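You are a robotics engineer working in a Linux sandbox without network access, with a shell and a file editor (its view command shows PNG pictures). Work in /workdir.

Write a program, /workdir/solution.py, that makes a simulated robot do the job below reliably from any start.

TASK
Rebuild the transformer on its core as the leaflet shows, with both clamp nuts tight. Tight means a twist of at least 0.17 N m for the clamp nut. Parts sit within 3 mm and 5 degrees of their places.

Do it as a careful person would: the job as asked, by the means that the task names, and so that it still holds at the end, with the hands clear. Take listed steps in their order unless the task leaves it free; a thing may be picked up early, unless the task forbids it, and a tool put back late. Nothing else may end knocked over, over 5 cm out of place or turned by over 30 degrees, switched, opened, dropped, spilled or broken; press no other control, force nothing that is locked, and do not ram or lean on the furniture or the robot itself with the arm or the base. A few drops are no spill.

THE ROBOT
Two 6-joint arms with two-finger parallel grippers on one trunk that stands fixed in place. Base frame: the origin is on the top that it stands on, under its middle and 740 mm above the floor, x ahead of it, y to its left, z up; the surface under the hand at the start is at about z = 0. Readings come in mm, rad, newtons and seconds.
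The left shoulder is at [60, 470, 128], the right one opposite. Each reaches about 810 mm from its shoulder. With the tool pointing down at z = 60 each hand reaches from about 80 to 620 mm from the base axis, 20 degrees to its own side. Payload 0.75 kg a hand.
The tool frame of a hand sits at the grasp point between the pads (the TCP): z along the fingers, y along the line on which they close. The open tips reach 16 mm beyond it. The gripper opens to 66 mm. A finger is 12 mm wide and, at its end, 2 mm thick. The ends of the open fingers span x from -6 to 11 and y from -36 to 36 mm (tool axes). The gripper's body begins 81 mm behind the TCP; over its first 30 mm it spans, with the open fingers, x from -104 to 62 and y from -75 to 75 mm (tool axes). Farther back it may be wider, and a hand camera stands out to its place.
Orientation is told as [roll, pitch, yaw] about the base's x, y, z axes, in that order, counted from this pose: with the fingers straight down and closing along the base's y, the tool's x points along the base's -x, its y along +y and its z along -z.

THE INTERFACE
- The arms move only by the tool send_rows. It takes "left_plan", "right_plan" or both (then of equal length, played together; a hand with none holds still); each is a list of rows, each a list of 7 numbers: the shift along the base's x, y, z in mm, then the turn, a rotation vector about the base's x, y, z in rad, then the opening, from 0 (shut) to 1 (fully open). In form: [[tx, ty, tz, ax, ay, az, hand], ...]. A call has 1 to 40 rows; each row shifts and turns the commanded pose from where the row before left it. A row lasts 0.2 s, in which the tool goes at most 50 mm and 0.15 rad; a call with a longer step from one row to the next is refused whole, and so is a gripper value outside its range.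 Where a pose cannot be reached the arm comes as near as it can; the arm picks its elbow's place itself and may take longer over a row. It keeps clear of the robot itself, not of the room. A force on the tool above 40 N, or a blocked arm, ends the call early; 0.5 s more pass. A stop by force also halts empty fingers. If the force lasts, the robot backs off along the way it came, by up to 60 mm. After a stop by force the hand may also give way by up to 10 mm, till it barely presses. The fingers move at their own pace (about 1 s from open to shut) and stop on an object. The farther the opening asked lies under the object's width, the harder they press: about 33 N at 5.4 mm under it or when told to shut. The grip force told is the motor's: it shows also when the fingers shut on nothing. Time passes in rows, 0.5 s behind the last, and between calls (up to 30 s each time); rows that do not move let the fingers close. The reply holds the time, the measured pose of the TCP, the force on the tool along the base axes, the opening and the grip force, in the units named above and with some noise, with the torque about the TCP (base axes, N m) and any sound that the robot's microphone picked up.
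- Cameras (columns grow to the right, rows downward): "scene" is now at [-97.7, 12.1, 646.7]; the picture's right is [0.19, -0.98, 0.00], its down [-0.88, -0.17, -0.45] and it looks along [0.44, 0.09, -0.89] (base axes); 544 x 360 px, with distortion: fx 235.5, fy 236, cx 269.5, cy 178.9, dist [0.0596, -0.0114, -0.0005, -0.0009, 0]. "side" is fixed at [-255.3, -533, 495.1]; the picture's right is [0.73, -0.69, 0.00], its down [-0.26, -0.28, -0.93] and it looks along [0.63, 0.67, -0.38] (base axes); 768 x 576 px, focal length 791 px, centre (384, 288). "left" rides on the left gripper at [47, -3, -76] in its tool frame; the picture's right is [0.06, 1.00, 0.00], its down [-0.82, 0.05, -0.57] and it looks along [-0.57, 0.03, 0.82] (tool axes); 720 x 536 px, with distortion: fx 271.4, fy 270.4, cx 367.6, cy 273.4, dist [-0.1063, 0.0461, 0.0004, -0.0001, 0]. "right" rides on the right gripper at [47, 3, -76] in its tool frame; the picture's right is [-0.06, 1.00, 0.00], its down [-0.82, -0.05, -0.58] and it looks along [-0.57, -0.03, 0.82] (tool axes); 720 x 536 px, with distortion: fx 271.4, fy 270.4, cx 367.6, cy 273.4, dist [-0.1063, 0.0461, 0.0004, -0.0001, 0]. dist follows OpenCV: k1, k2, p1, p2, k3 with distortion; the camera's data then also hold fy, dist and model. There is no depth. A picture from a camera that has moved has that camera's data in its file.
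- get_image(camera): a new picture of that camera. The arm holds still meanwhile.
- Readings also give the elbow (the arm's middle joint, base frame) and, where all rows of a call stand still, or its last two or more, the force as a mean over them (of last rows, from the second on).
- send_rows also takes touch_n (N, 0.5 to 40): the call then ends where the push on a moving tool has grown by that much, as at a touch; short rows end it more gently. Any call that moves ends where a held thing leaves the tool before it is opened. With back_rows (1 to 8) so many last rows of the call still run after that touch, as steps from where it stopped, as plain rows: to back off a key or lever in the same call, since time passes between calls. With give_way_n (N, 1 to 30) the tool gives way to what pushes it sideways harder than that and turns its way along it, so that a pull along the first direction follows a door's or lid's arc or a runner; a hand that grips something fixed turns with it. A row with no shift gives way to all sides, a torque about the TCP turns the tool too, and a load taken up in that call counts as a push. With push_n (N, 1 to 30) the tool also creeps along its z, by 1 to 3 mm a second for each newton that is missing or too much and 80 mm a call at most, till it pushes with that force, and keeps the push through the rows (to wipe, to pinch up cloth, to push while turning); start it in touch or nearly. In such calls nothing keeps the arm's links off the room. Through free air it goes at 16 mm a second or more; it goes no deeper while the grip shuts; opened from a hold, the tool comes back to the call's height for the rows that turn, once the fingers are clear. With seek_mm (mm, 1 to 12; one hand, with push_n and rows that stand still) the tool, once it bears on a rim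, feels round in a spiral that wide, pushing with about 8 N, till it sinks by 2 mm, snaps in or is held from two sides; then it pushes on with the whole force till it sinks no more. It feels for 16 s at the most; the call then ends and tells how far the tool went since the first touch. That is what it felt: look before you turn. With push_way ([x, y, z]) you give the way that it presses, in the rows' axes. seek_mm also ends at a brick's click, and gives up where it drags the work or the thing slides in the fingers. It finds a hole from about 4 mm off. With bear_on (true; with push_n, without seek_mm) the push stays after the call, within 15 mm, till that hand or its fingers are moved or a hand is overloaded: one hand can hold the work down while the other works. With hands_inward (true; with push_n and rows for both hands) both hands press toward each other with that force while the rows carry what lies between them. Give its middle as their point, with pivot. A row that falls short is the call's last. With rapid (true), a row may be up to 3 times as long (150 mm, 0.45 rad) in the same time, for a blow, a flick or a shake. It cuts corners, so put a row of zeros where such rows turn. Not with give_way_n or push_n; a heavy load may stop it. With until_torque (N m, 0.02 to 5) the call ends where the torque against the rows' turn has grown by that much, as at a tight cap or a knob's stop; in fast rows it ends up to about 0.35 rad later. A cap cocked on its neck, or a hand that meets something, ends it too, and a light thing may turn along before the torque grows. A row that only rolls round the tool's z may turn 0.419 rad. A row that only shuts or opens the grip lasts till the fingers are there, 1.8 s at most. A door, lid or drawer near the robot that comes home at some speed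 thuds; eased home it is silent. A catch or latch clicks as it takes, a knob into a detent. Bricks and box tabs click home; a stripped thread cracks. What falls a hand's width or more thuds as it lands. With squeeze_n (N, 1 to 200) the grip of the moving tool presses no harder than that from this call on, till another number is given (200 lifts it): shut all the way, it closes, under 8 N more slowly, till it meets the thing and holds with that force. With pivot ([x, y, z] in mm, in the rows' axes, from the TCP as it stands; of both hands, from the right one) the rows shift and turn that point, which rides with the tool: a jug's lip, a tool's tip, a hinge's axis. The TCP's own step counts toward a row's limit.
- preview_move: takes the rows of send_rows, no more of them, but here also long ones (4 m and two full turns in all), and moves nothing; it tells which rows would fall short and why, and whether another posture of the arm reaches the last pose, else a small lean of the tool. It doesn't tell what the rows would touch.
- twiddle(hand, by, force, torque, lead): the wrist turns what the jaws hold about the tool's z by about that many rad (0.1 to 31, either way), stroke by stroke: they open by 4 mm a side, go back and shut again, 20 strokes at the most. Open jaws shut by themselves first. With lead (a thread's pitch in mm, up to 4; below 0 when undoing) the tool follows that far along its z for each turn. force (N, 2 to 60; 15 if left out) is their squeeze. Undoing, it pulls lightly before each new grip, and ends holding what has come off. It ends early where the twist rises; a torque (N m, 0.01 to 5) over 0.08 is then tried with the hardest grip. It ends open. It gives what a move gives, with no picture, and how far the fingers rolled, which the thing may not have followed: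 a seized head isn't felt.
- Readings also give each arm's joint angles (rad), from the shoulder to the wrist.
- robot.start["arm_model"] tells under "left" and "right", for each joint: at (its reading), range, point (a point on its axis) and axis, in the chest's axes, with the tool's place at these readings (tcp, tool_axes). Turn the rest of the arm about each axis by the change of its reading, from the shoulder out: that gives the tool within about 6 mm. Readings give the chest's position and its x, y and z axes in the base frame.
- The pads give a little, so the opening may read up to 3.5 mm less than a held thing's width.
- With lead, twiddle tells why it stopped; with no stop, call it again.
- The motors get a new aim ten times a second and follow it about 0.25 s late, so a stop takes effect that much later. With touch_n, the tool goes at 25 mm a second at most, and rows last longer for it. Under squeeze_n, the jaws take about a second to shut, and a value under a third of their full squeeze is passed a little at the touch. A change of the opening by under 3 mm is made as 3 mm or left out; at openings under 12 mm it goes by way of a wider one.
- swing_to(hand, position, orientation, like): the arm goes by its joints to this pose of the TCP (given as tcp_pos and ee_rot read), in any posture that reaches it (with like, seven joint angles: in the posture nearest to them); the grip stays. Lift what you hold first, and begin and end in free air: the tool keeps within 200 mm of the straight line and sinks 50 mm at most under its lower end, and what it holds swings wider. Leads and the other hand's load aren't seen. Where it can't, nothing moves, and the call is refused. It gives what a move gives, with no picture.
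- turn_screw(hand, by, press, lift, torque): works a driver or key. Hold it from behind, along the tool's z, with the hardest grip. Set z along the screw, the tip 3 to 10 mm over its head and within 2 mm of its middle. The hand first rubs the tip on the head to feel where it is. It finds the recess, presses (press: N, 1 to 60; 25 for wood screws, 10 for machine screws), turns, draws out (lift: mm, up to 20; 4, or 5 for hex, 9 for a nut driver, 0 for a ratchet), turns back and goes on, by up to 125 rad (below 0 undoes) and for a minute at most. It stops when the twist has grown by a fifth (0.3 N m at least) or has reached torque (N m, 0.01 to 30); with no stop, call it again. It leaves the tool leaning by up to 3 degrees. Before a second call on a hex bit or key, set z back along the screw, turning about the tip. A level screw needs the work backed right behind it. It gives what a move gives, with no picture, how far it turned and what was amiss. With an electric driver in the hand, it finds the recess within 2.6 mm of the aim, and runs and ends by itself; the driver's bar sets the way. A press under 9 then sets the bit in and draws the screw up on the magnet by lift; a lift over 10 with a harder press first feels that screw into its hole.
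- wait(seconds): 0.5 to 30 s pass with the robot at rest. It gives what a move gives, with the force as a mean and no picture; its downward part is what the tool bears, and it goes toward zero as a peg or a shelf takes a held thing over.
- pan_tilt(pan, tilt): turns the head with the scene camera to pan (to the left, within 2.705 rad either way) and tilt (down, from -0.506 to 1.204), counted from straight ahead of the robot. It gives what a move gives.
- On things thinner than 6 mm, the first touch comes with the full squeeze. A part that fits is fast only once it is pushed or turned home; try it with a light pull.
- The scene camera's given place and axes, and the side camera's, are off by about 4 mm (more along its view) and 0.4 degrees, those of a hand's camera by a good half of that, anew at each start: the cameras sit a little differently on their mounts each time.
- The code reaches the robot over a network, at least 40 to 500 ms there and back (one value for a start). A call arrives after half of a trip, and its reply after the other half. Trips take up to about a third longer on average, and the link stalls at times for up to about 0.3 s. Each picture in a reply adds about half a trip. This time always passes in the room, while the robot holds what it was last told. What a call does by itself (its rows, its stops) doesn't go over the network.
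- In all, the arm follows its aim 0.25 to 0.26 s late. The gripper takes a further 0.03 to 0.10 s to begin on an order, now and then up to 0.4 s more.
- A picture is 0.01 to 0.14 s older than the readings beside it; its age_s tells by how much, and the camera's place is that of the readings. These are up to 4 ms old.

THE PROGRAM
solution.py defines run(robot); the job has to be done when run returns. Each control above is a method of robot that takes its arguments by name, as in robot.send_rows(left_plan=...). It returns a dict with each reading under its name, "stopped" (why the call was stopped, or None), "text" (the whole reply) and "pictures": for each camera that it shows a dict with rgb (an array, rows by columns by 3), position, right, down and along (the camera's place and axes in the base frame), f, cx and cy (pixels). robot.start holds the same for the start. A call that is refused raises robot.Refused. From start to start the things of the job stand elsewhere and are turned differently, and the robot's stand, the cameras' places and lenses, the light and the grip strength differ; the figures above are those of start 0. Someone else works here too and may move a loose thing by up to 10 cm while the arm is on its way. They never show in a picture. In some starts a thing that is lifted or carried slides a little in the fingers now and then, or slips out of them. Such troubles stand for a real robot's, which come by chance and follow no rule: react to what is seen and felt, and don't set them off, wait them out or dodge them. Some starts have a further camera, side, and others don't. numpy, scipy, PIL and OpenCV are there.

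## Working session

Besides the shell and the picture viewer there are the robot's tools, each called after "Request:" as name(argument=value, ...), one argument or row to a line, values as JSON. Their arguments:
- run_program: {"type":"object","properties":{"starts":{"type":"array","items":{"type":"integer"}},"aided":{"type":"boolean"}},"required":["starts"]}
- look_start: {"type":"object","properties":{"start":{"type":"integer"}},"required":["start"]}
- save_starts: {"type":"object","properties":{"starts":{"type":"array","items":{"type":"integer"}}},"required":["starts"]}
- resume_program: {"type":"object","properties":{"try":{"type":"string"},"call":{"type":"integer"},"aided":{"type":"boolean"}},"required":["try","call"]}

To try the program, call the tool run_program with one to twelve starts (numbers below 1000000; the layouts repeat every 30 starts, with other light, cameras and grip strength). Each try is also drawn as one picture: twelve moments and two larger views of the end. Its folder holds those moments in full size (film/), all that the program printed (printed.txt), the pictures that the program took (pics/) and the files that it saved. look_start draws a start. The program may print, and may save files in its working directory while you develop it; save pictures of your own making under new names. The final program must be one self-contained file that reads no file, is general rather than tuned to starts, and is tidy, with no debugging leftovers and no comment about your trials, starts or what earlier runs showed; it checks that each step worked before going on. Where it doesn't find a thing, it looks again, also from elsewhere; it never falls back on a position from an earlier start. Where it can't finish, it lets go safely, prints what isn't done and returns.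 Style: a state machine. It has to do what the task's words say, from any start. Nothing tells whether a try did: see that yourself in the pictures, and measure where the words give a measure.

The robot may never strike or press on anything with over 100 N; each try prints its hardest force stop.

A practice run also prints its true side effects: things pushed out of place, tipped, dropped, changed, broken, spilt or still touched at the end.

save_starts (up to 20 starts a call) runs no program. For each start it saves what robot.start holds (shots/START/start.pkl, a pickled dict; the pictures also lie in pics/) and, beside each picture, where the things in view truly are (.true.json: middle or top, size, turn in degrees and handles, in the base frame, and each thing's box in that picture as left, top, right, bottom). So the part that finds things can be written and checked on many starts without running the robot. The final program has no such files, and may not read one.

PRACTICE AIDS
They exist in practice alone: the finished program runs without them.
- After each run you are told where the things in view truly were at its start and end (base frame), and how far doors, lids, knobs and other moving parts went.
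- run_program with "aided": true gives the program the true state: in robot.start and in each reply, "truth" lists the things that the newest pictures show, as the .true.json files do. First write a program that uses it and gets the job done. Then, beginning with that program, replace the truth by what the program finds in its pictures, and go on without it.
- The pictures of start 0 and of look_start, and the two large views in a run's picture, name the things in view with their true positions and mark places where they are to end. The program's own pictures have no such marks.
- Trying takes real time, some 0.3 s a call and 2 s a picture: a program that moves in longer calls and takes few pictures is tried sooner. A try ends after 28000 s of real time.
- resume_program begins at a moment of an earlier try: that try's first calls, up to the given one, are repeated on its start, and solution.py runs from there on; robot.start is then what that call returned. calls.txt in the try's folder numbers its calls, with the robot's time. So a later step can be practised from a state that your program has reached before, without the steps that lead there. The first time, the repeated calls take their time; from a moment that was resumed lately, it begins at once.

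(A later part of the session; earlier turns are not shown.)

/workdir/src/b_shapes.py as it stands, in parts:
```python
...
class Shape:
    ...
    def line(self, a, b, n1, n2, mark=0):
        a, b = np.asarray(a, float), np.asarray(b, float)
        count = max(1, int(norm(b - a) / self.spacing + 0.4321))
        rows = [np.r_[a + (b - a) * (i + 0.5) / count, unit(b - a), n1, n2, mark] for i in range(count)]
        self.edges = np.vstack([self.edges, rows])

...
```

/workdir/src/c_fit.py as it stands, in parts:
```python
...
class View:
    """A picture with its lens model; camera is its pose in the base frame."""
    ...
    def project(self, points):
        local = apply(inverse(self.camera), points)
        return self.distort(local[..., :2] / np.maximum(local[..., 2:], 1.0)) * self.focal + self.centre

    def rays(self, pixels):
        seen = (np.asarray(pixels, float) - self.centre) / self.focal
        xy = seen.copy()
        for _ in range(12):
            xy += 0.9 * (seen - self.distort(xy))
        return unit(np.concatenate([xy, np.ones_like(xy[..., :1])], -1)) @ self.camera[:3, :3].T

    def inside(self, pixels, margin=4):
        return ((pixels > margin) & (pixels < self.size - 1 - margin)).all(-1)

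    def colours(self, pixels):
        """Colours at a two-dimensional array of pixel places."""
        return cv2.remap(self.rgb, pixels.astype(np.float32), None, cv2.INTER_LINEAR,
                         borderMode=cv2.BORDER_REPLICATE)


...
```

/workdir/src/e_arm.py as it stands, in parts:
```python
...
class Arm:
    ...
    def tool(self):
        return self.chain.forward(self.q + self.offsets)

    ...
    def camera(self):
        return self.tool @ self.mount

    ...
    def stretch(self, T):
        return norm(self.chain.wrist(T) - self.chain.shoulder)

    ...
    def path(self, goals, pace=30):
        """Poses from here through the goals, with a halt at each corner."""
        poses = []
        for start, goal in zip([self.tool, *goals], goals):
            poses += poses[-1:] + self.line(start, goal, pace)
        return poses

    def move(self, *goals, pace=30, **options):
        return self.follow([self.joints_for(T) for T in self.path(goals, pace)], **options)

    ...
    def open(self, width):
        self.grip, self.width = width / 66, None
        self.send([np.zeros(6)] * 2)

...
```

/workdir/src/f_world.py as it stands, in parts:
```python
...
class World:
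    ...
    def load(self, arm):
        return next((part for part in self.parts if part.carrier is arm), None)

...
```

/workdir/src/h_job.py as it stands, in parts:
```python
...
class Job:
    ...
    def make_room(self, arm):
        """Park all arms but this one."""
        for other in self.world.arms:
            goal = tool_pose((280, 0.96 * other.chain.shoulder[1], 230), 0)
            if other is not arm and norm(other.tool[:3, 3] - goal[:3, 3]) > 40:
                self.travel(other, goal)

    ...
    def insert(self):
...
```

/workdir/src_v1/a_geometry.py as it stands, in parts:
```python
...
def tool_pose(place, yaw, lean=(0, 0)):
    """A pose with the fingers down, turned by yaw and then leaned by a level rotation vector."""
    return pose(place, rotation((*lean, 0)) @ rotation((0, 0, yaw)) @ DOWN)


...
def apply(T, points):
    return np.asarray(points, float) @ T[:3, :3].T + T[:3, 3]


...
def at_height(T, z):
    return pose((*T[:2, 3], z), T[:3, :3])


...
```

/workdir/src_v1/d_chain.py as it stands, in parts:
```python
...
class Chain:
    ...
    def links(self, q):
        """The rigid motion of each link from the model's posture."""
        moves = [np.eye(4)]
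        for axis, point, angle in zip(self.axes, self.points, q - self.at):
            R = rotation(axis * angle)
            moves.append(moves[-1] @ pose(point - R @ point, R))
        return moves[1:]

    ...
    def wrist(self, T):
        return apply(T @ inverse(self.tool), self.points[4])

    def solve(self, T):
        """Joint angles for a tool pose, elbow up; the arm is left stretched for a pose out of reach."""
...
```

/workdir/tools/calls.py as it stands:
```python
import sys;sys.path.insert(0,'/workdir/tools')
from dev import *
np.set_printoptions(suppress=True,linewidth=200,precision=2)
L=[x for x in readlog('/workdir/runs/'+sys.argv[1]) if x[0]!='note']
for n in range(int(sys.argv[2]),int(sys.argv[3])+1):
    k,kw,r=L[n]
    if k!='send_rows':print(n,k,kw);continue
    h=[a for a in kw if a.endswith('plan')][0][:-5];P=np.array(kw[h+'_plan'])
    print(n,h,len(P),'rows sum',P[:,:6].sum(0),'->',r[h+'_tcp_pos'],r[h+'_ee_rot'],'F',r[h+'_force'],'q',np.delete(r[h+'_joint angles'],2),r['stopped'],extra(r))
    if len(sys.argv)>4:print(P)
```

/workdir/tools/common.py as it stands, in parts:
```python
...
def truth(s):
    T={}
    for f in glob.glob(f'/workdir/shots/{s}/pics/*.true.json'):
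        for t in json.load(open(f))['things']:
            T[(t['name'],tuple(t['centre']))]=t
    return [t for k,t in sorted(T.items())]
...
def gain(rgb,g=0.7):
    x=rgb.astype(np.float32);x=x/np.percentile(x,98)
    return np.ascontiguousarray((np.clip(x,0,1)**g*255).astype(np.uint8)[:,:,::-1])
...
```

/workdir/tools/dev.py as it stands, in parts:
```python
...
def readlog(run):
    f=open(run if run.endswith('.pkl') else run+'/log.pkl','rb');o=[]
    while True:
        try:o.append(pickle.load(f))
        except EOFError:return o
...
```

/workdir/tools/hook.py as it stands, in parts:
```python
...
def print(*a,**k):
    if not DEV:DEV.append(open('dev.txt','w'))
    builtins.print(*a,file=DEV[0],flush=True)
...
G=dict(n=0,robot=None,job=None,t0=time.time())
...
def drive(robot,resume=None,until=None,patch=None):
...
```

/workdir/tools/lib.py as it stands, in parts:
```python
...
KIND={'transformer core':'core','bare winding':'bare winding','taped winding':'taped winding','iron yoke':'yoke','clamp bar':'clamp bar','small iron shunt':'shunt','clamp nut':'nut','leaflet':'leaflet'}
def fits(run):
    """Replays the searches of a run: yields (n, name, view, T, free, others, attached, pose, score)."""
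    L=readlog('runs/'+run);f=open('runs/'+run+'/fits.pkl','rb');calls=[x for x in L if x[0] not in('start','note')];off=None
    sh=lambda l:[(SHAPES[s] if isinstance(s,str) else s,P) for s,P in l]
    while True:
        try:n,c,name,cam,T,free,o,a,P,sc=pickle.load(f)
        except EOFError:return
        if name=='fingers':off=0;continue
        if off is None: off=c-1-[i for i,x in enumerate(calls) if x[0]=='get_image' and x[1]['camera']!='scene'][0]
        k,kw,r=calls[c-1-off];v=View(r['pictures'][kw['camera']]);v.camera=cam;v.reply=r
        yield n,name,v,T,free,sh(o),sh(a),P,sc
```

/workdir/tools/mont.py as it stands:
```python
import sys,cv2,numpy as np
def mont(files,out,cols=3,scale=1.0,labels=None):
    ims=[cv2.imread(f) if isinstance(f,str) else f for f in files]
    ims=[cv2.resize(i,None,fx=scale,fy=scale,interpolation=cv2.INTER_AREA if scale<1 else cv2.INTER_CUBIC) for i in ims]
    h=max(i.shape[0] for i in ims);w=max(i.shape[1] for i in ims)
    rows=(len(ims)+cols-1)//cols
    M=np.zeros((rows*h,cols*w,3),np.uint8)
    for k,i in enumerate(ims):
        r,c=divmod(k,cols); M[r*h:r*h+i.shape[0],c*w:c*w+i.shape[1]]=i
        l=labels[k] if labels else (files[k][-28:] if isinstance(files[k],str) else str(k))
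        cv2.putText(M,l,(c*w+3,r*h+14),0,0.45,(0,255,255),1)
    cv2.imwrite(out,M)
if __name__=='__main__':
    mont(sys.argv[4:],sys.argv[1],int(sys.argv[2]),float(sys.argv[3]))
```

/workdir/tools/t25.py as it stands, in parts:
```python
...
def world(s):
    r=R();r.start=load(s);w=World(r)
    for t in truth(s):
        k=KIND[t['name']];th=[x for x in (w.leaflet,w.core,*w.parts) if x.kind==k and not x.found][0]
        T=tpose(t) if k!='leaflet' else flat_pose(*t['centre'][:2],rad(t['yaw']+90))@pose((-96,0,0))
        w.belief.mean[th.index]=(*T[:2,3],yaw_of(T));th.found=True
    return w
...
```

```bash
cd /workdir && cat > tools/t50.py <<'E'
import sys;sys.path.insert(0,'/workdir/tools')
from lib import *
np.set_printoptions(suppress=True,linewidth=200,precision=2)
L=readlog('runs/029_start6')
for n in (0,12,13,14,16):print(n,L[n][2]['left_elbow'],L[n][2]['left_joint angles'],L[n][2]['chest position'])
job,_=pickle.load(open('runs/029_start6/ck11_CALIBRATE.pkl','rb'))
a=job.world.arms[0];c=a.chain
print(c.points,c.axes,c.range)
for z in (15,60,110,165,230):
  for r in (160,200,240,280,320):
    T=tool_pose((60+r,470,z),0);q=c.solve(T);e=apply(c.links(q)[1],c.points[2])-c.shoulder
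    print(z,r,q[[1,2,4]],e.round())
E
python tools/t50.py; python - <<'E'
import sys;sys.path.insert(0,'/workdir/tools')
from lib import *
import json
for s in range(30):
    try: t=json.load(open(glob.glob('/workdir/shots/%d/pics/*scene.true.json'%s)[0]))
    except Exception as e:
        print(s,glob.glob('/workdir/shots/%d/*'%s));break
    t=t if isinstance(t,list) else t[list(t)[0]]
    o=[]
    for x in t:
        if x['name'] in KIND and x['name']!='leaflet':
            r=min(np.hypot(x['centre'][0]-60,x['centre'][1]-y) for y in(470,-470))
            if r<300 or r>600:o.append((KIND[x['name']],int(r)))
    print(s,o)
E
```

```text
0 [108.9, 413.1, 425.0] [0.864, 0.052, 0.0, 1.241, 0.003, 1.864, 0.859] [0.1, -0.2, 128.2]
12 [-18.1, 476.0, 424.0] [0.08, -0.454, 0.0, 2.012, 0.0, 1.592, 0.08] [0.1, -0.2, 128.2]
13 [-10.9, 523.0, 420.9] [0.641, -0.49, 0.0, 2.157, 0.007, 1.48, 0.023] [0.1, -0.2, 128.2]
14 [-20.1, 476.9, 423.2] [0.086, -0.461, 0.0, 2.009, -0.002, 1.59, 0.091] [0.1, -0.2, 128.2]
16 [-12.0, 523.0, 421.1] [0.634, -0.492, 0.0, 2.157, 0.002, 1.478, 0.023] [0.1, -0.2, 128.2]
[[ 60.1 469.8  80.2]
 [ 60.1 469.8 128.2]
 [108.8 412.8 424.8]
 [233.9 266.7 479.7]
 [296.4 193.7 507.2]
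 [295.1 194.7 402.5]] [[ 0.    0.   -1.  ]
 [ 0.76  0.65  0.  ]
 [ 0.76  0.65  0.  ]
 [-0.63  0.73 -0.27]
 [ 0.76  0.65 -0.  ]
 [ 0.01 -0.01  1.  ]] [[-3.05  3.05]
 [-1.82  1.22]
 [ 0.03  3.11]
 [-3.05  3.05]
 [-1.83  2.2 ]
 [-3.05  3.05]]
15 160 [-0.36  2.73  0.77] [-49.  -0. 302.]
15 200 [-0.21  2.6   0.75] [ -5.  -0. 306.]
15 240 [-0.09  2.47  0.76] [ 33.  -0. 304.]
15 280 [0.03 2.33 0.79] [ 68.  -0. 298.]
15 320 [0.13 2.18 0.83] [ 99.  -0. 289.]
60 160 [-0.51  2.64  1.01] [-94.  -0. 291.]
60 200 [-0.35  2.53  0.97] [-47.  -0. 302.]
60 240 [-0.21  2.4   0.95] [ -4.  -0. 306.]
60 280 [-0.08  2.27  0.96] [ 35.  -0. 304.]
60 320 [0.04 2.12 0.98] [ 70.  -0. 298.]
110 160 [-0.61  2.52  1.24] [-123.   -0.  280.]
110 200 [-0.45  2.41  1.18] [-77.  -0. 296.]
110 240 [-0.31  2.3   1.15] [-34.  -0. 304.]
110 280 [-0.17  2.17  1.14] [  7.  -0. 306.]
110 320 [-0.05  2.03  1.16] [ 46.  -0. 303.]
165 160 [-0.66  2.36  1.45] [-138.   -0.  273.]
165 200 [-0.51  2.26  1.39] [-95.  -0. 291.]
165 240 [-0.37  2.16  1.35] [-53.  -0. 301.]
165 280 [-0.23  2.04  1.34] [-12.  -0. 306.]
165 320 [-0.1   1.9   1.34] [ 28.  -0. 305.]
230 160 [-0.67  2.14  1.67] [-139.   -0.  273.]
230 200 [-0.53  2.06  1.61] [-100.   -0.  289.]
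230 240 [-0.39  1.96  1.58] [-60.  -0. 300.]
230 280 [-0.26  1.84  1.56] [-20.  -0. 305.]
230 320 [-0.13  1.71  1.56] [ 20.  -0. 305.]Traceback (most recent call last):
  File "<stdin>", line 10, in <module>
TypeError: 'float' object is not iterable
```

```bash
cd /workdir && cat tools/common.py | head -30; cat > tools/t51.py <<'E'
import sys;sys.path.insert(0,'/workdir/tools')
from lib import *
ims=[]
for s in range(30):
    st=load(s);v=View(st['pictures']['scene'])
    g=np.stack(np.meshgrid(np.arange(800,-200,-4.),np.arange(800,300,-4.),indexing='ij'),-1)
    im=gain(v.colours(v.project(np.dstack([g,np.zeros(g.shape[:2])]))),0.7).copy()
    cv2.line(im,(int((800-620)/4),0),(int((800-620)/4),30),(0,0,255),1);cv2.putText(im,str(s),(60,20),0,0.5,(0,255,0))
    ims.append(im)
    o=[]
    for x in truth(s):
        if x['name'] in KIND and x['name']!='leaflet':
            r=min(np.hypot(x['centre'][0]-60,x['centre'][1]-y) for y in(470,-470))
            if r<300 or r>600:o.append((KIND[x['name']],int(r)))
    print(s,o)
cv2.imwrite('/tmp/a.png',np.vstack([np.hstack(ims[i:i+10]) for i in(0,10,20)]))
E
python tools/t51.py
```

```text
import json,pickle,glob,numpy as np,cv2
def load(s): return pickle.load(open(f'/workdir/shots/{s}/start.pkl','rb'))
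def truth(s):
    T={}
    for f in glob.glob(f'/workdir/shots/{s}/pics/*.true.json'):
        for t in json.load(open(f))['things']:
            T[(t['name'],tuple(t['centre']))]=t
    return [t for k,t in sorted(T.items())]
def loadpic(stem):
    p=json.load(open(stem+'.json')); p['rgb']=cv2.imread(stem+'.png')[:,:,::-1].copy()
    for k in('position','right','down','along','dist'):
        if k in p: p[k]=np.array(p[k],float)
    return p
def proj(p,X):
    X=np.asarray(X,float)-p['position']; x=X@p['right'];y=X@p['down'];z=X@p['along']
    x=x/z;y=y/z
    if 'dist' in p:
        k1,k2,p1,p2,k3=p['dist'];r2=x*x+y*y;g=1+k1*r2+k2*r2*r2+k3*r2**3
        x,y=x*g+2*p1*x*y+p2*(r2+2*x*x),y*g+p1*(r2+2*y*y)+2*p2*x*y
    return np.stack([p['f']*x+p['cx'],p.get('fy',p['f'])*y+p['cy']],-1)
def gain(rgb,g=0.7):
    x=rgb.astype(np.float32);x=x/np.percentile(x,98)
    return np.ascontiguousarray((np.clip(x,0,1)**g*255).astype(np.uint8)[:,:,::-1])
def picsof(L):
    o=[];tag=None
    for k,a,r in L:
        if k=='note':tag=a[0]
        elif k=='get_image':o.append((tag,a['camera'],r['pictures'][a['camera']],r))
    return o
0 [('bare winding', 262)]
1 [('clamp bar', 617)]
2 []
3 [('yoke', 653), ('shunt', 295)]
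4 [('core', 292)]
5 []
6 [('shunt', 255), ('core', 225)]
7 [('nut', 638)]
8 []
9 []
10 [('bare winding', 285), ('yoke', 284)]
11 [('yoke', 259)]
12 [('nut', 626)]
13 []
14 [('yoke', 256)]
15 []
16 [('taped winding', 603)]
17 []
18 []
19 [('bare winding', 274)]
20 [('bare winding', 273), ('yoke', 208)]
21 []
22 [('yoke', 283)]
23 [('bare winding', 293)]
24 [('bare winding', 256)]
25 [('bare winding', 600)]
26 []
27 [('clamp bar', 290), ('shunt', 611)]
28 []
29 [('bare winding', 287)]
```

View /tmp/a.png

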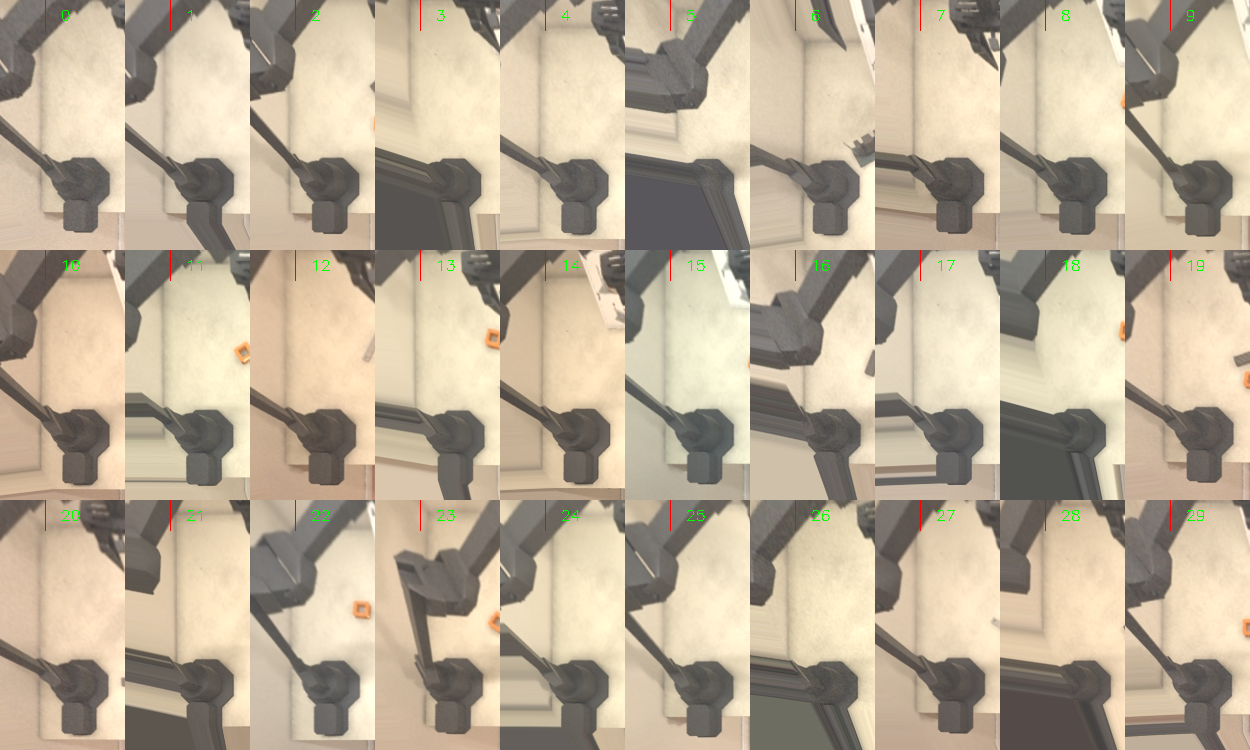

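View /workdir/runs/029_start6/film.png

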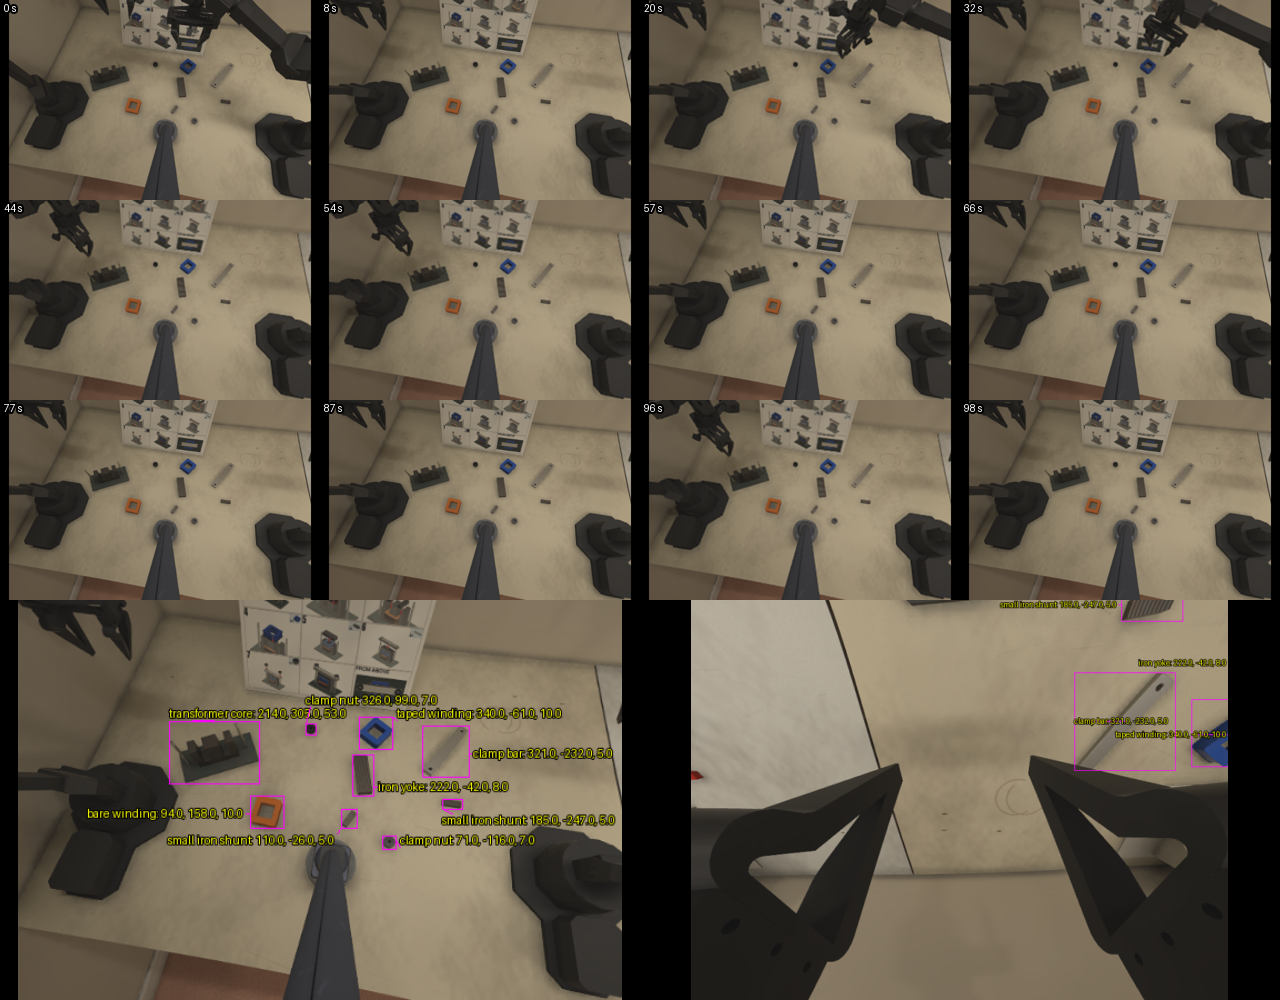

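```bash
cd /workdir && cat > solution.py <<'E'
import sys; sys.path.insert(0,'/workdir/tools')
from hook import *
import builtins
def run(robot):
    robot=G['robot']=Log(robot);G['fits']=open('fits.pkl','wb')
    job=Job(robot);G['job']=job
    job.make_room(None)
    l,r=job.world.arms
    l.move(tool_pose((245,360,200),-0.5))
    for k,(p,t) in enumerate(((1.5,0.5),(1.9,0.4),(-1.5,0.5))):
        robot.pan_tilt(pan=p,tilt=t)
        cv2.imwrite('head%d.png'%k,gain(robot.get_image(camera='scene')['pictures']['scene']['rgb']))
    job.make_room(None)
    lib.FULL_STRETCH=605
    def at(s,z):
        zw=z+r.chain.wrist(tool_pose((0,0,0),0))[2]-r.chain.shoulder[2]
        R=math.sqrt(s*s-zw*zw);a=0.95
        return tool_pose((60+R*math.cos(a),-470+R*math.sin(a),z),a)
    def tr(name,T,pace):
        try:r.move(T,pace=pace);o='ok'
        except Trouble:
            o='STOP'
            for i in range(5):
                try:r.move(T,pace=5);break
                except Trouble:o+='+'
        return '%s %s %d'%(name,o,norm(r.reply['right_force']))
    r.move(at(500,200))
    for s in (570,580,588,596):
        for pace in (30,12):
            out=[tr('out',at(s,70),pace),tr('up',at(s,170),pace),tr('down',at(s,70),pace),tr('in',at(s-40,70),pace),tr('out',at(s-15,70),pace),tr('upout',at(s,150),pace),tr('in',at(s-40,120),pace)]
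            builtins.print(s,pace,'q2 %.2f'%r.chain.solve(at(s,70))[2],out)
E
```

```text
(no output)
```

Request:
run_program(
  starts=[6,36],
)

```text
start 6: the program ran to its end; ended at 127 s after 67 calls; force stops 0; side effects: none; picture: runs/030_start6/film.png
truly, at the start (base frame, mm): transformer core middle [214.0, 305.0, 53.0], turned -61.0 degrees; bare winding middle [94.0, 158.0, 10.0], turned 177.0 degrees; taped winding middle [340.0, -61.0, 10.0], turned 146.0 degrees; iron yoke middle [222.0, -42.0, 8.0], turned 14.0 degrees; clamp bar middle [321.0, -232.0, 5.0], turned -31.0 degrees; small iron shunt middle [185.0, -247.0, 5.0], turned -179.0 degrees; small iron shunt middle [110.0, -26.0, 5.0], turned -118.0 degrees; clamp nut middle [71.0, -116.0, 7.0], turned 129.0 degrees; clamp nut middle [326.0, 99.0, 7.0], turned -65.0 degrees; leaflet middle [516.0, 81.0, 133.0], turned -90.0 degrees
truly, at the end (base frame, mm): transformer core middle [214.0, 305.0, 53.0], turned -61.0 degrees; bare winding middle [94.0, 158.0, 10.0], turned 177.0 degrees; taped winding middle [351.0, -2.0, 10.0], turned 146.0 degrees; iron yoke middle [222.0, -42.0, 8.0], turned 14.0 degrees; clamp bar middle [321.0, -232.0, 5.0], turned -31.0 degrees; small iron shunt middle [185.0, -247.0, 5.0], turned -179.0 degrees; small iron shunt middle [110.0, -26.0, 5.0], turned -118.0 degrees; clamp nut middle [71.0, -116.0, 7.0], turned 129.0 degrees; clamp nut middle [326.0, 99.0, 7.0], turned -65.0 degrees; leaflet middle [516.0, 81.0, 133.0], turned -90.0 degrees
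570 30 q2 0.89 ['out ok 15', 'up ok 4', 'down ok 14', 'in ok 15', 'out ok 13', 'upout ok 5', 'in ok 14']
570 12 q2 0.89 ['out ok 15', 'up ok 4', 'down ok 13', 'in ok 15', 'out ok 13', 'upout ok 4', 'in ok 12']
580 30 q2 0.78 ['out ok 16', 'up ok 4', 'down ok 15', 'in ok 15', 'out ok 15', 'upout ok 3', 'in ok 16']
580 12 q2 0.78 ['out ok 17', 'up ok 4', 'down ok 15', 'in ok 15', 'out ok 15', 'upout ok 5', 'in ok 16']
588 30 q2 0.68 ['out ok 18', 'up ok 5', 'down ok 16', 'in ok 17', 'out ok 15', 'upout ok 4', 'in ok 16']
588 12 q2 0.68 ['out ok 18', 'up ok 4', 'down ok 16', 'in ok 17', 'out ok 16', 'upout ok 5', 'in ok 15']
596 30 q2 0.55 ['out ok 18', 'up ok 4', 'down ok 16', 'in ok 18', 'out ok 16', 'upout ok 17', 'in ok 18']
596 12 q2 0.55 ['out ok 19', 'up ok 5', 'down ok 17', 'in ok 18', 'out ok 16', 'upout ok 18', 'in ok 17']

start 36: the program ran to its end; ended at 120 s after 67 calls; force stops 0; side effects: none; picture: runs/030_start36/film.png
truly, at the start (base frame, mm): transformer core middle [214.0, 305.0, 53.0], turned -61.0 degrees; bare winding middle [94.0, 158.0, 10.0], turned 177.0 degrees; taped winding middle [340.0, -61.0, 10.0], turned 146.0 degrees; iron yoke middle [222.0, -42.0, 8.0], turned 14.0 degrees; clamp bar middle [321.0, -232.0, 5.0], turned -31.0 degrees; small iron shunt middle [185.0, -247.0, 5.0], turned -179.0 degrees; small iron shunt middle [110.0, -26.0, 5.0], turned -118.0 degrees; clamp nut middle [71.0, -116.0, 7.0], turned 129.0 degrees; clamp nut middle [326.0, 99.0, 7.0], turned -65.0 degrees; leaflet middle [516.0, 81.0, 133.0], turned -90.0 degrees
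truly, at the end (base frame, mm): transformer core middle [214.0, 305.0, 53.0], turned -61.0 degrees; bare winding middle [94.0, 158.0, 10.0], turned 177.0 degrees; taped winding middle [340.0, -61.0, 10.0], turned 146.0 degrees; iron yoke middle [222.0, -42.0, 8.0], turned 14.0 degrees; clamp bar middle [321.0, -232.0, 5.0], turned -31.0 degrees; small iron shunt middle [185.0, -247.0, 5.0], turned -179.0 degrees; small iron shunt middle [110.0, -26.0, 5.0], turned -118.0 degrees; clamp nut middle [71.0, -116.0, 7.0], turned 129.0 degrees; clamp nut middle [326.0, 99.0, 7.0], turned -65.0 degrees; leaflet middle [516.0, 81.0, 133.0], turned -90.0 degrees
570 30 q2 0.89 ['out ok 15', 'up ok 4', 'down ok 13', 'in ok 15', 'out ok 14', 'upout ok 5', 'in ok 15']
570 12 q2 0.89 ['out ok 15', 'up ok 7', 'down ok 14', 'in ok 15', 'out ok 13', 'upout ok 5', 'in ok 14']
580 30 q2 0.78 ['out ok 16', 'up ok 4', 'down ok 15', 'in ok 15', 'out ok 15', 'upout ok 5', 'in ok 16']
580 12 q2 0.78 ['out ok 17', 'up ok 5', 'down ok 15', 'in ok 16', 'out ok 15', 'upout ok 4', 'in ok 15']
588 30 q2 0.68 ['out ok 17', 'up ok 8', 'down ok 4', 'in ok 15', 'out ok 16', 'upout ok 4', 'in ok 15']
588 12 q2 0.68 ['out ok 17', 'up ok 13', 'down ok 16', 'in ok 16', 'out ok 15', 'upout ok 18', 'in ok 17']
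596 30 q2 0.55 ['out ok 17', 'up ok 8', 'down ok 17', 'in ok 18', 'out ok 17', 'upout ok 18', 'in ok 17']
596 12 q2 0.55 ['out ok 18', 'up ok 4', 'down ok 11', 'in ok 17', 'out ok 16', 'upout ok 18', 'in ok 18']
```

```bash
cd /workdir && python - <<'E'
import cv2,numpy as np
a=[cv2.imread('runs/030_start6/head%d.png'%k) for k in range(3)]
cv2.imwrite('/tmp/a.png',np.vstack([np.hstack(a[:2]),np.hstack([a[2],a[2]*0])]))
E
ls runs/029_start3/pics | tail -30 | tr '\n' ' '; ls runs/029_start3/film
```

```text
169_right.json 169_right.png 172_right.json 172_right.png 174_right.json 174_right.png 180_right.json 180_right.png 183_right.json 183_right.png 185_right.json 185_right.png 196_right.json 196_right.png 198_right.json 198_right.png 200_right.json 200_right.png 230_scene.json 230_scene.png 232_right.json 232_right.png 239_right.json 239_right.png 244_scene.json 244_scene.png 246_right.json 246_right.png 253_right.json 253_right.png 00_0s.png
01_18s.png
02_48s.png
03_68s.png
04_91s.png
05_108s.png
06_140s.png
07_165s.png
08_204s.png
09_243s.png
10_288s.png
11_320s.png
```

View /tmp/a.png

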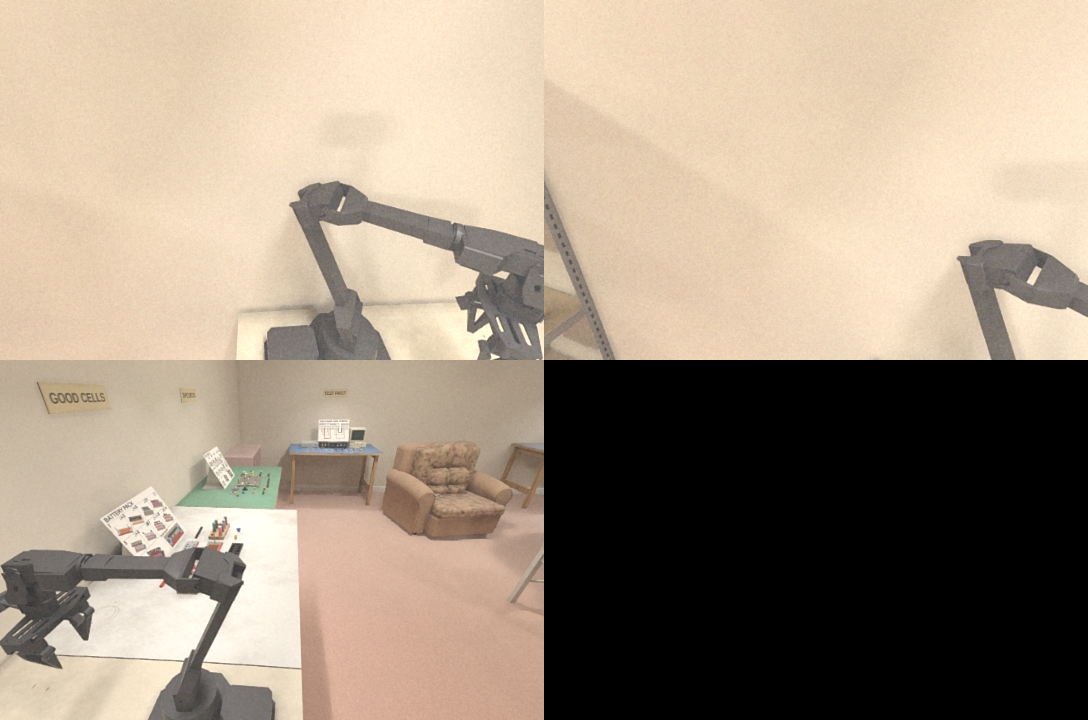

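```bash
cd /workdir && python tools/calls.py 029_start3 181 196 | cut -c1-230; cat > tools/t52.py <<'E'
import sys;sys.path.insert(0,'/workdir/tools')
from lib import *
np.set_printoptions(suppress=True,linewidth=200,precision=2)
L=readlog('runs/030_start6')
r=[x[2] for x in L if x[0]=='get_image'][0];v=View(r['pictures']['scene'])
for px in ((240,310),(300,306),(440,300),(237,355)):
    d=v.rays(np.array(px,float));e=v.camera[:3,3];print(e-d*e[2]/d[2])
print(r['left_elbow'],r['left_joint angles'])
L=readlog('runs/029_start3')
ims=[]
for n in (170,199):
    ims.append(gain(L[n][2]['pictures']['right']['rgb']))
ims.append(gain(L[197][2]['pictures']['scene']['rgb']));ims.append(gain(L[3][2]['pictures']['scene']['rgb']))
cv2.imwrite('/tmp/a.png',np.vstack([np.hstack(ims[:2]),cv2.resize(np.hstack(ims[2:]),(1440,476))]))
E
python tools/t52.py
```

```text
181 right 6 rows sum [ -6.5   -6.15 146.45   0.14  -0.15   0.  ] -> [517.3, -12.0, 69.8] [0.183, -0.552, 1.328] F [5.4, 4.3, -1.9] q [ 0.64  0.99  0.59  0.51  1.27 -0.82] stopped in row 4 (right hand): the force on the tool passed
182 right 2 rows sum [-2.31 -1.98  1.46 -0.01  0.01 -0.01] -> [515.6, -14.3, 68.0] [0.197, -0.536, 1.316] F [-6.8, -3.6, -4.6] q [ 0.64  0.99  0.59  0.5   1.29 -0.81] None ['stops so far: 3, the hardest at 40 N']
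183 right 6 rows sum [ -5.68  -5.64 137.78   0.14  -0.15   0.  ] -> [511.8, -16.6, 68.1] [0.218, -0.516, 1.304] F [3.8, 2.4, -2.5] q [ 0.64  0.99  0.59  0.5   1.31 -0.79] stopped in row 4 (right hand): the force on the tool passed
184 right 2 rows sum [-2.3  -2.03  1.51 -0.01  0.01 -0.01] -> [510.6, -18.5, 64.4] [0.227, -0.503, 1.293] F [6.2, 5.4, -3.3] q [ 0.64  0.99  0.6   0.5   1.31 -0.78] None ['stops so far: 4, the hardest at 40 N']
185 right 6 rows sum [ -6.28  -5.95 141.09   0.14  -0.15   0.  ] -> [506.2, -21.8, 64.4] [0.246, -0.478, 1.285] F [-7.4, -5.8, -4.9] q [ 0.64  0.99  0.6   0.5   1.34 -0.77] stopped in row 4 (right hand): the force on the tool pass
186 right 2 rows sum [-2.29 -2.08  1.58 -0.01  0.01 -0.01] -> [504.4, -24.1, 62.1] [0.257, -0.461, 1.274] F [-6.1, -3.9, -5.5] q [ 0.64  0.99  0.6   0.49  1.35 -0.76] None ['stops so far: 5, the hardest at 40 N']
187 right 6 rows sum [ -6.28  -5.76 147.47   0.15  -0.16   0.  ] -> [501.3, -27.2, 62.5] [0.274, -0.439, 1.265] F [5.2, 4.4, -1.9] q [ 0.64  0.99  0.6   0.49  1.38 -0.74] stopped in row 4 (right hand): the force on the tool passed
188 right 2 rows sum [-2.28 -2.13  1.64 -0.01  0.01 -0.01] -> [500.1, -29.2, 59.5] [0.283, -0.426, 1.253] F [7.5, 5.7, -1.8] q [ 0.64  0.99  0.6   0.48  1.38 -0.73] None ['stops so far: 6, the hardest at 40 N']
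189 right 6 rows sum [ -6.6   -5.98 149.71   0.15  -0.16   0.  ] -> [495.1, -32.9, 58.7] [0.304, -0.398, 1.248] F [-14.0, -10.4, -5.3] q [ 0.64  0.99  0.61  0.48  1.42 -0.72] stopped in row 3 (right hand): the force on the tool pa
190 right 2 rows sum [-2.28 -2.18  1.7  -0.01  0.01 -0.01] -> [492.7, -35.6, 52.8] [0.318, -0.375, 1.231] F [4.0, 3.2, -3.2] q [ 0.64  0.99  0.62  0.48  1.42 -0.7 ] None ['stops so far: 7, the hardest at 40 N']
191 right 6 rows sum [ -7.41  -6.73 152.36   0.16  -0.17   0.  ] -> [487.6, -39.1, 52.3] [0.337, -0.347, 1.226] F [-4.2, -2.7, -1.7] q [ 0.64  0.99  0.62  0.47  1.45 -0.69] stopped in row 3 (right hand): the force on the tool pass
192 right 2 rows sum [-2.28 -2.23  1.79 -0.01  0.01 -0.01] -> [485.7, -42.6, 49.1] [0.346, -0.323, 1.212] F [-10.8, -8.0, -5.6] q [ 0.64  0.99  0.63  0.46  1.46 -0.67] None ['stops so far: 8, the hardest at 40 N']
193 right 7 rows sum [ -7.11  -6.46 155.98   0.16  -0.17   0.  ] -> [482.9, -44.2, 101.0] [0.33, -0.359, 1.218] F [5.8, 3.2, -1.6] q [ 0.64  0.91  0.62  0.47  1.51 -0.65] stopped in row 6 (right hand): the force on the tool passed
194 right 2 rows sum [-2.37 -2.35  1.62 -0.01  0.01 -0.01] -> [480.2, -47.3, 93.4] [0.342, -0.334, 1.208] F [12.1, 7.9, -2.0] q [ 0.64  0.91  0.64  0.47  1.51 -0.64] None ['stops so far: 9, the hardest at 40 N']
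195 right 5 rows sum [ -6.06  -5.66 115.51   0.12  -0.13   0.  ] -> [478.2, -49.5, 196.4] [0.272, -0.464, 1.234] F [4.9, 4.5, -6.8] q [ 0.63  0.78  0.56  0.48  1.57 -0.61] None ['stops so far: 9, the hardest at 40 N']
196 right 17 rows sum [-203.35 -392.6     3.34   -0.51    0.33   -1.22] -> [274.0, -442.7, 233.1] [0.092, -0.009, 0.014] F [5.6, 1.4, -1.3] q [ 0.04 -0.48  2.02  0.09  1.6   0.03] None ['stops so far: 9, the hardest at 40 N']
[-198.21  597.24    0.  ]
[-26.98 597.03   0.  ]
[381.84 593.32   0.  ]
[-202.41  479.43    0.  ]Traceback (most recent call last):
  File "/workdir/tools/t52.py", line 8, in <module>
    print(r['left_elbow'],r['left_joint angles'])
          ~^^^^^^^^^^^^^^
KeyError: 'left_elbow'
```

View /tmp/a.png

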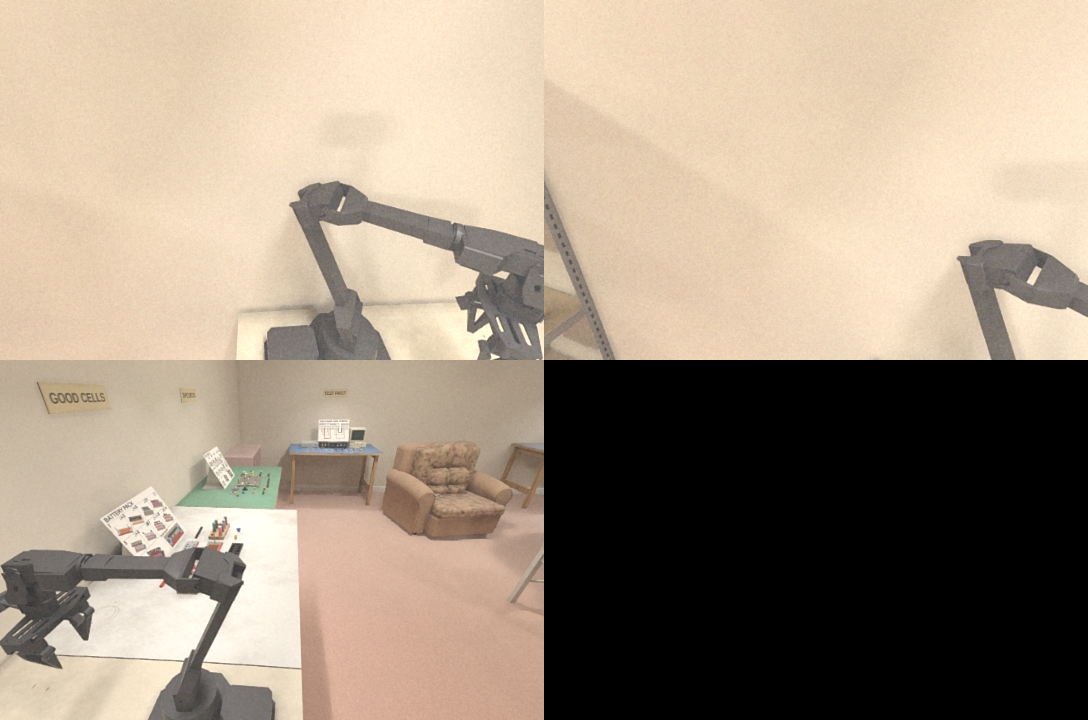

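```bash
cd /workdir && sed -i "/left_elbow/d" tools/t52.py && python tools/t52.py >/dev/null; cat > tools/t51.py <<'E'
import sys;sys.path.insert(0,'/workdir/tools')
from lib import *
for s in range(30):
    st=load(s);v=View(st['pictures']['scene'])
    ys=np.arange(540,760,2.)
    g=np.stack(np.meshgrid(np.arange(250,640,4.),ys,indexing='ij'),-1)
    px=v.project(np.dstack([g,np.zeros(g.shape[:2])]));im=np.log(v.colours(px).mean(2)+5)
    d=im[:,5:-5]-(im[:,:-10]+im[:,10:])/2
    d=np.where(v.inside(px)[:,5:-5],d,np.nan);m=np.nan_to_num(np.nanmedian(d,0))
    print(s,ys[5:-5][m.argmin()],round(float(m.min()),3),end=' | ')
E
python tools/t51.py 2>/dev/null
```

```text
0 638.0 -0.098 | 1 644.0 -0.073 | 2 644.0 -0.094 | 3 662.0 -0.133 | 4 644.0 -0.112 | 5 596.0 -0.022 | 6 586.0 -0.14 | 7 646.0 -0.156 | 8 656.0 -0.13 | 9 654.0 -0.063 | 10 636.0 -0.124 | 11 650.0 -0.132 | 12 660.0 -0.063 | 13 642.0 -0.137 | 14 632.0 -0.142 | 15 644.0 -0.084 | 16 700.0 -0.024 | 17 650.0 -0.15 | 18 654.0 -0.193 | 19 648.0 -0.088 | 20 642.0 -0.078 | 21 598.0 -0.164 | 22 550.0 -0.019 | 23 598.0 -0.051 | 24 592.0 -0.106 | 25 644.0 -0.032 | 26 652.0 -0.119 | 27 638.0 -0.084 | 28 688.0 -0.373 | 29 652.0 -0.09 | 
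```

View /tmp/a.png

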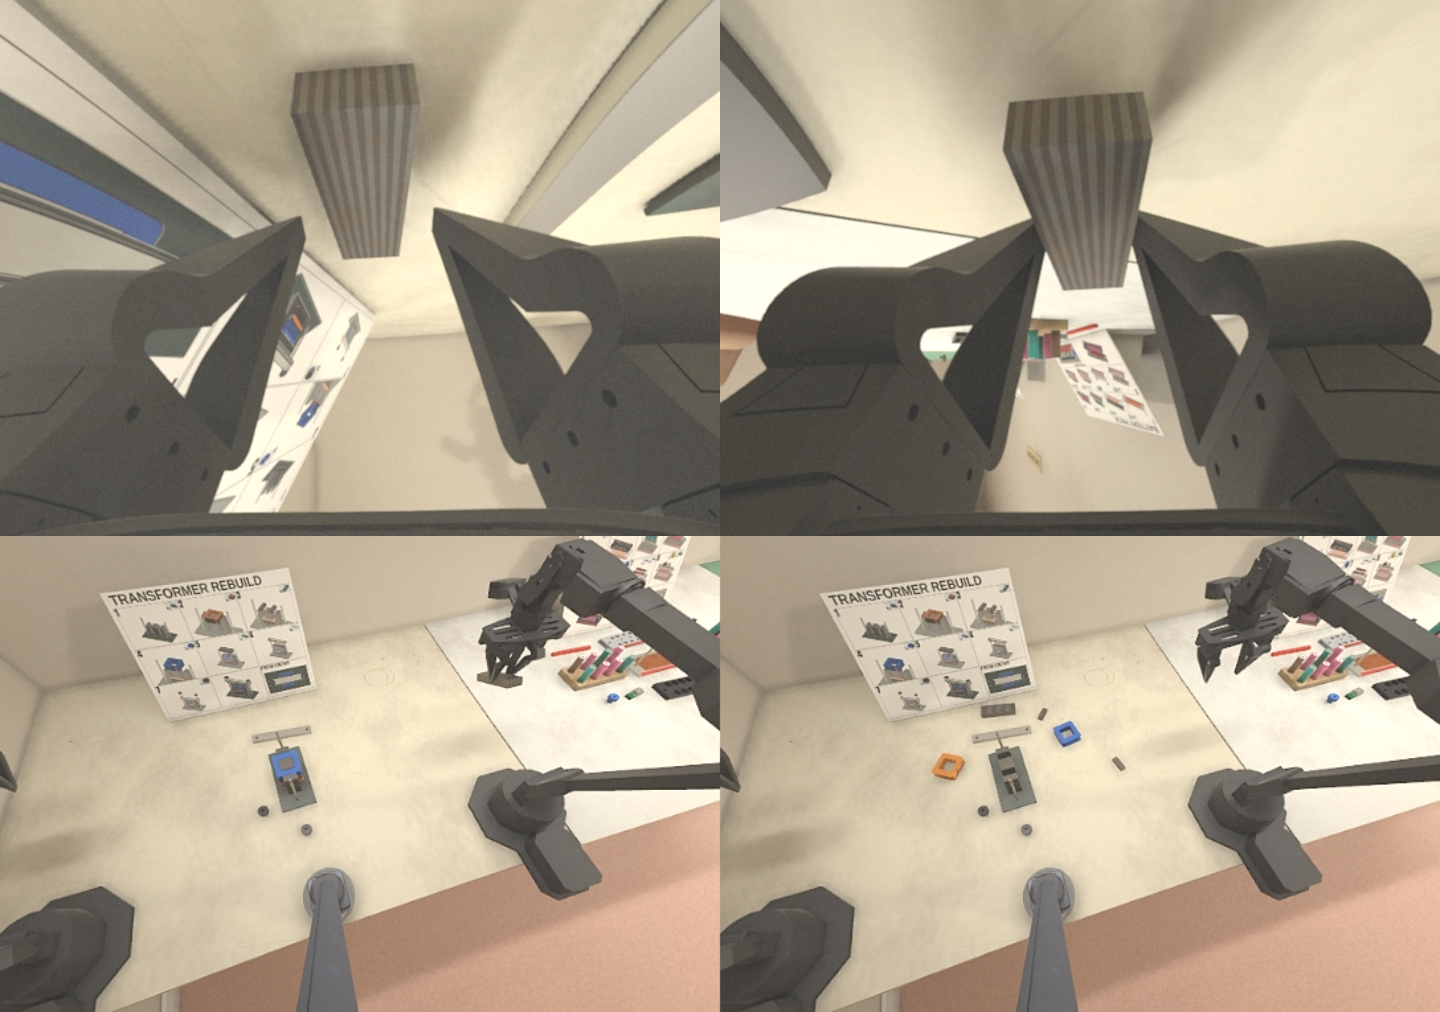

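```bash
cd /workdir && cat > solution.py <<'E'
import sys; sys.path.insert(0,'/workdir/tools')
from hook import *
import builtins
def run(robot):
    job=drive(robot,'029_start3/ck176_SET_DOWN',until=lambda j:True)
    l,r=job.world.arms
    def tr(name,T,pace):
        try:r.move(T,pace=pace);o='ok'
        except Trouble:o='STOP'
        builtins.print(name,pace,o,r.tool[:3,3].round(),'q2 %.2f'%r.q[2],'s %.0f'%r.stretch(r.tool),r.reply['right_force'])
    T=r.tool
    for fs in (597,590,583):
        lib.FULL_STRETCH=fs
        for pace in (8,15,22,30):
            tr('up',at_height(T,180),pace);tr('down',at_height(T,45),8)
E
```

```text
(no output)
```

Request:
resume_program(
  try="029_start3",
  call=176,
)

```text
start 3: the program ran to its end; ended at 297 s after 24 calls; force stops 12, the hardest at 40 N; side effects: tf yoke is still touched; picture: runs/031_start3/film.png
truly, at the start (base frame, mm): transformer core middle [301.0, 23.0, 53.0], turned -178.0 degrees; bare winding middle [376.0, 168.0, 10.0], turned -32.0 degrees; taped winding middle [389.0, -149.0, 10.0], turned -169.0 degrees; iron yoke middle [530.0, 16.0, 8.0], turned 82.0 degrees; clamp bar middle [444.0, 21.0, 5.0], turned -94.0 degrees; small iron shunt middle [259.0, -252.0, 5.0], turned 104.0 degrees; small iron shunt middle [483.0, -103.0, 5.0], turned 54.0 degrees; clamp nut middle [227.0, 102.0, 7.0], turned -104.0 degrees; clamp nut middle [152.0, 16.0, 7.0], turned -13.0 degrees; leaflet middle [676.0, 102.0, 133.0], turned -88.0 degrees
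truly, at the end (base frame, mm): transformer core middle [301.0, 23.0, 53.0], turned -178.0 degrees; bare winding middle [302.0, 23.0, 33.0], turned 2.0 degrees; taped winding middle [301.0, 23.0, 61.0], turned -178.0 degrees; iron yoke middle [527.0, 11.0, 10.0], turned 82.0 degrees; clamp bar middle [444.0, 21.0, 5.0], turned -94.0 degrees; small iron shunt middle [278.0, 23.0, 47.0], turned 2.0 degrees; small iron shunt middle [326.0, 24.0, 47.0], turned 2.0 degrees; clamp nut middle [227.0, 102.0, 7.0], turned -104.0 degrees; clamp nut middle [152.0, 16.0, 7.0], turned -13.0 degrees; leaflet middle [676.0, 102.0, 133.0], turned -88.0 degrees
c176 Not done: the yoke isn't fitted; the clamp bar isn't fitted; the nut isn't fitted; the nut isn't fitted
real 183 s
up 8 STOP [524.   6.  63.] q2 0.59 s 595 [-2.4, -0.4, -2.1]
down 8 ok [525.   9.  33.] q2 0.70 s 588 [17.8, 12.6, -5.4]
up 15 STOP [523.   8.  67.] q2 0.58 s 595 [4.8, 3.2, -1.3]
down 8 ok [527.   9.  37.] q2 0.69 s 588 [11.1, 8.5, -5.3]
up 22 STOP [525.   9.  63.] q2 0.60 s 594 [-2.4, -2.0, -2.4]
down 8 ok [526.   8.  34.] q2 0.70 s 587 [16.5, 11.5, -5.6]
up 30 STOP [524.   7.  65.] q2 0.59 s 595 [3.8, 1.9, -0.5]
down 8 ok [528.   9.  39.] q2 0.69 s 588 [13.1, 9.6, -4.0]
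up 8 STOP [522.   6.  30.] q2 0.72 s 586 [-6.4, -3.5, -2.9]
down 8 ok [528.  10.  42.] q2 0.68 s 589 [-2.9, -2.0, -6.0]
up 15 STOP [524.   8.  37.] q2 0.70 s 588 [4.8, 2.5, -1.0]
down 8 ok [525.   8.  33.] q2 0.71 s 587 [-1.8, -1.4, -6.7]
up 22 STOP [524.   6.  42.] q2 0.68 s 589 [3.2, 2.1, -1.7]
down 8 ok [526.   9.  35.] q2 0.71 s 587 [14.1, 11.3, -6.1]
up 30 STOP [521.   6.  36.] q2 0.70 s 587 [4.0, 3.3, -1.7]
down 8 ok [527.   9.  38.] q2 0.71 s 587 [3.3, 2.7, -3.9]
up 8 STOP [523.   6.  21.] q2 0.78 s 582 [-4.3, -3.8, -0.9]
down 8 ok [525.   7.  22.] q2 0.78 s 581 [21.4, 17.1, -9.8]
up 15 STOP [522.   5.  20.] q2 0.79 s 581 [-5.3, -4.9, -0.9]
down 8 ok [526.   7.  23.] q2 0.79 s 581 [23.0, 16.0, -7.9]
up 22 STOP [522.   5.  20.] q2 0.79 s 580 [-7.3, -5.3, -0.6]
down 8 ok [526.   7.  21.] q2 0.79 s 580 [20.7, 14.3, -8.8]
up 30 STOP [524.   6.  20.] q2 0.80 s 580 [3.2, 1.6, 0.6]
down 8 ok [525.   6.  22.] q2 0.79 s 580 [21.9, 16.2, -9.3]
```

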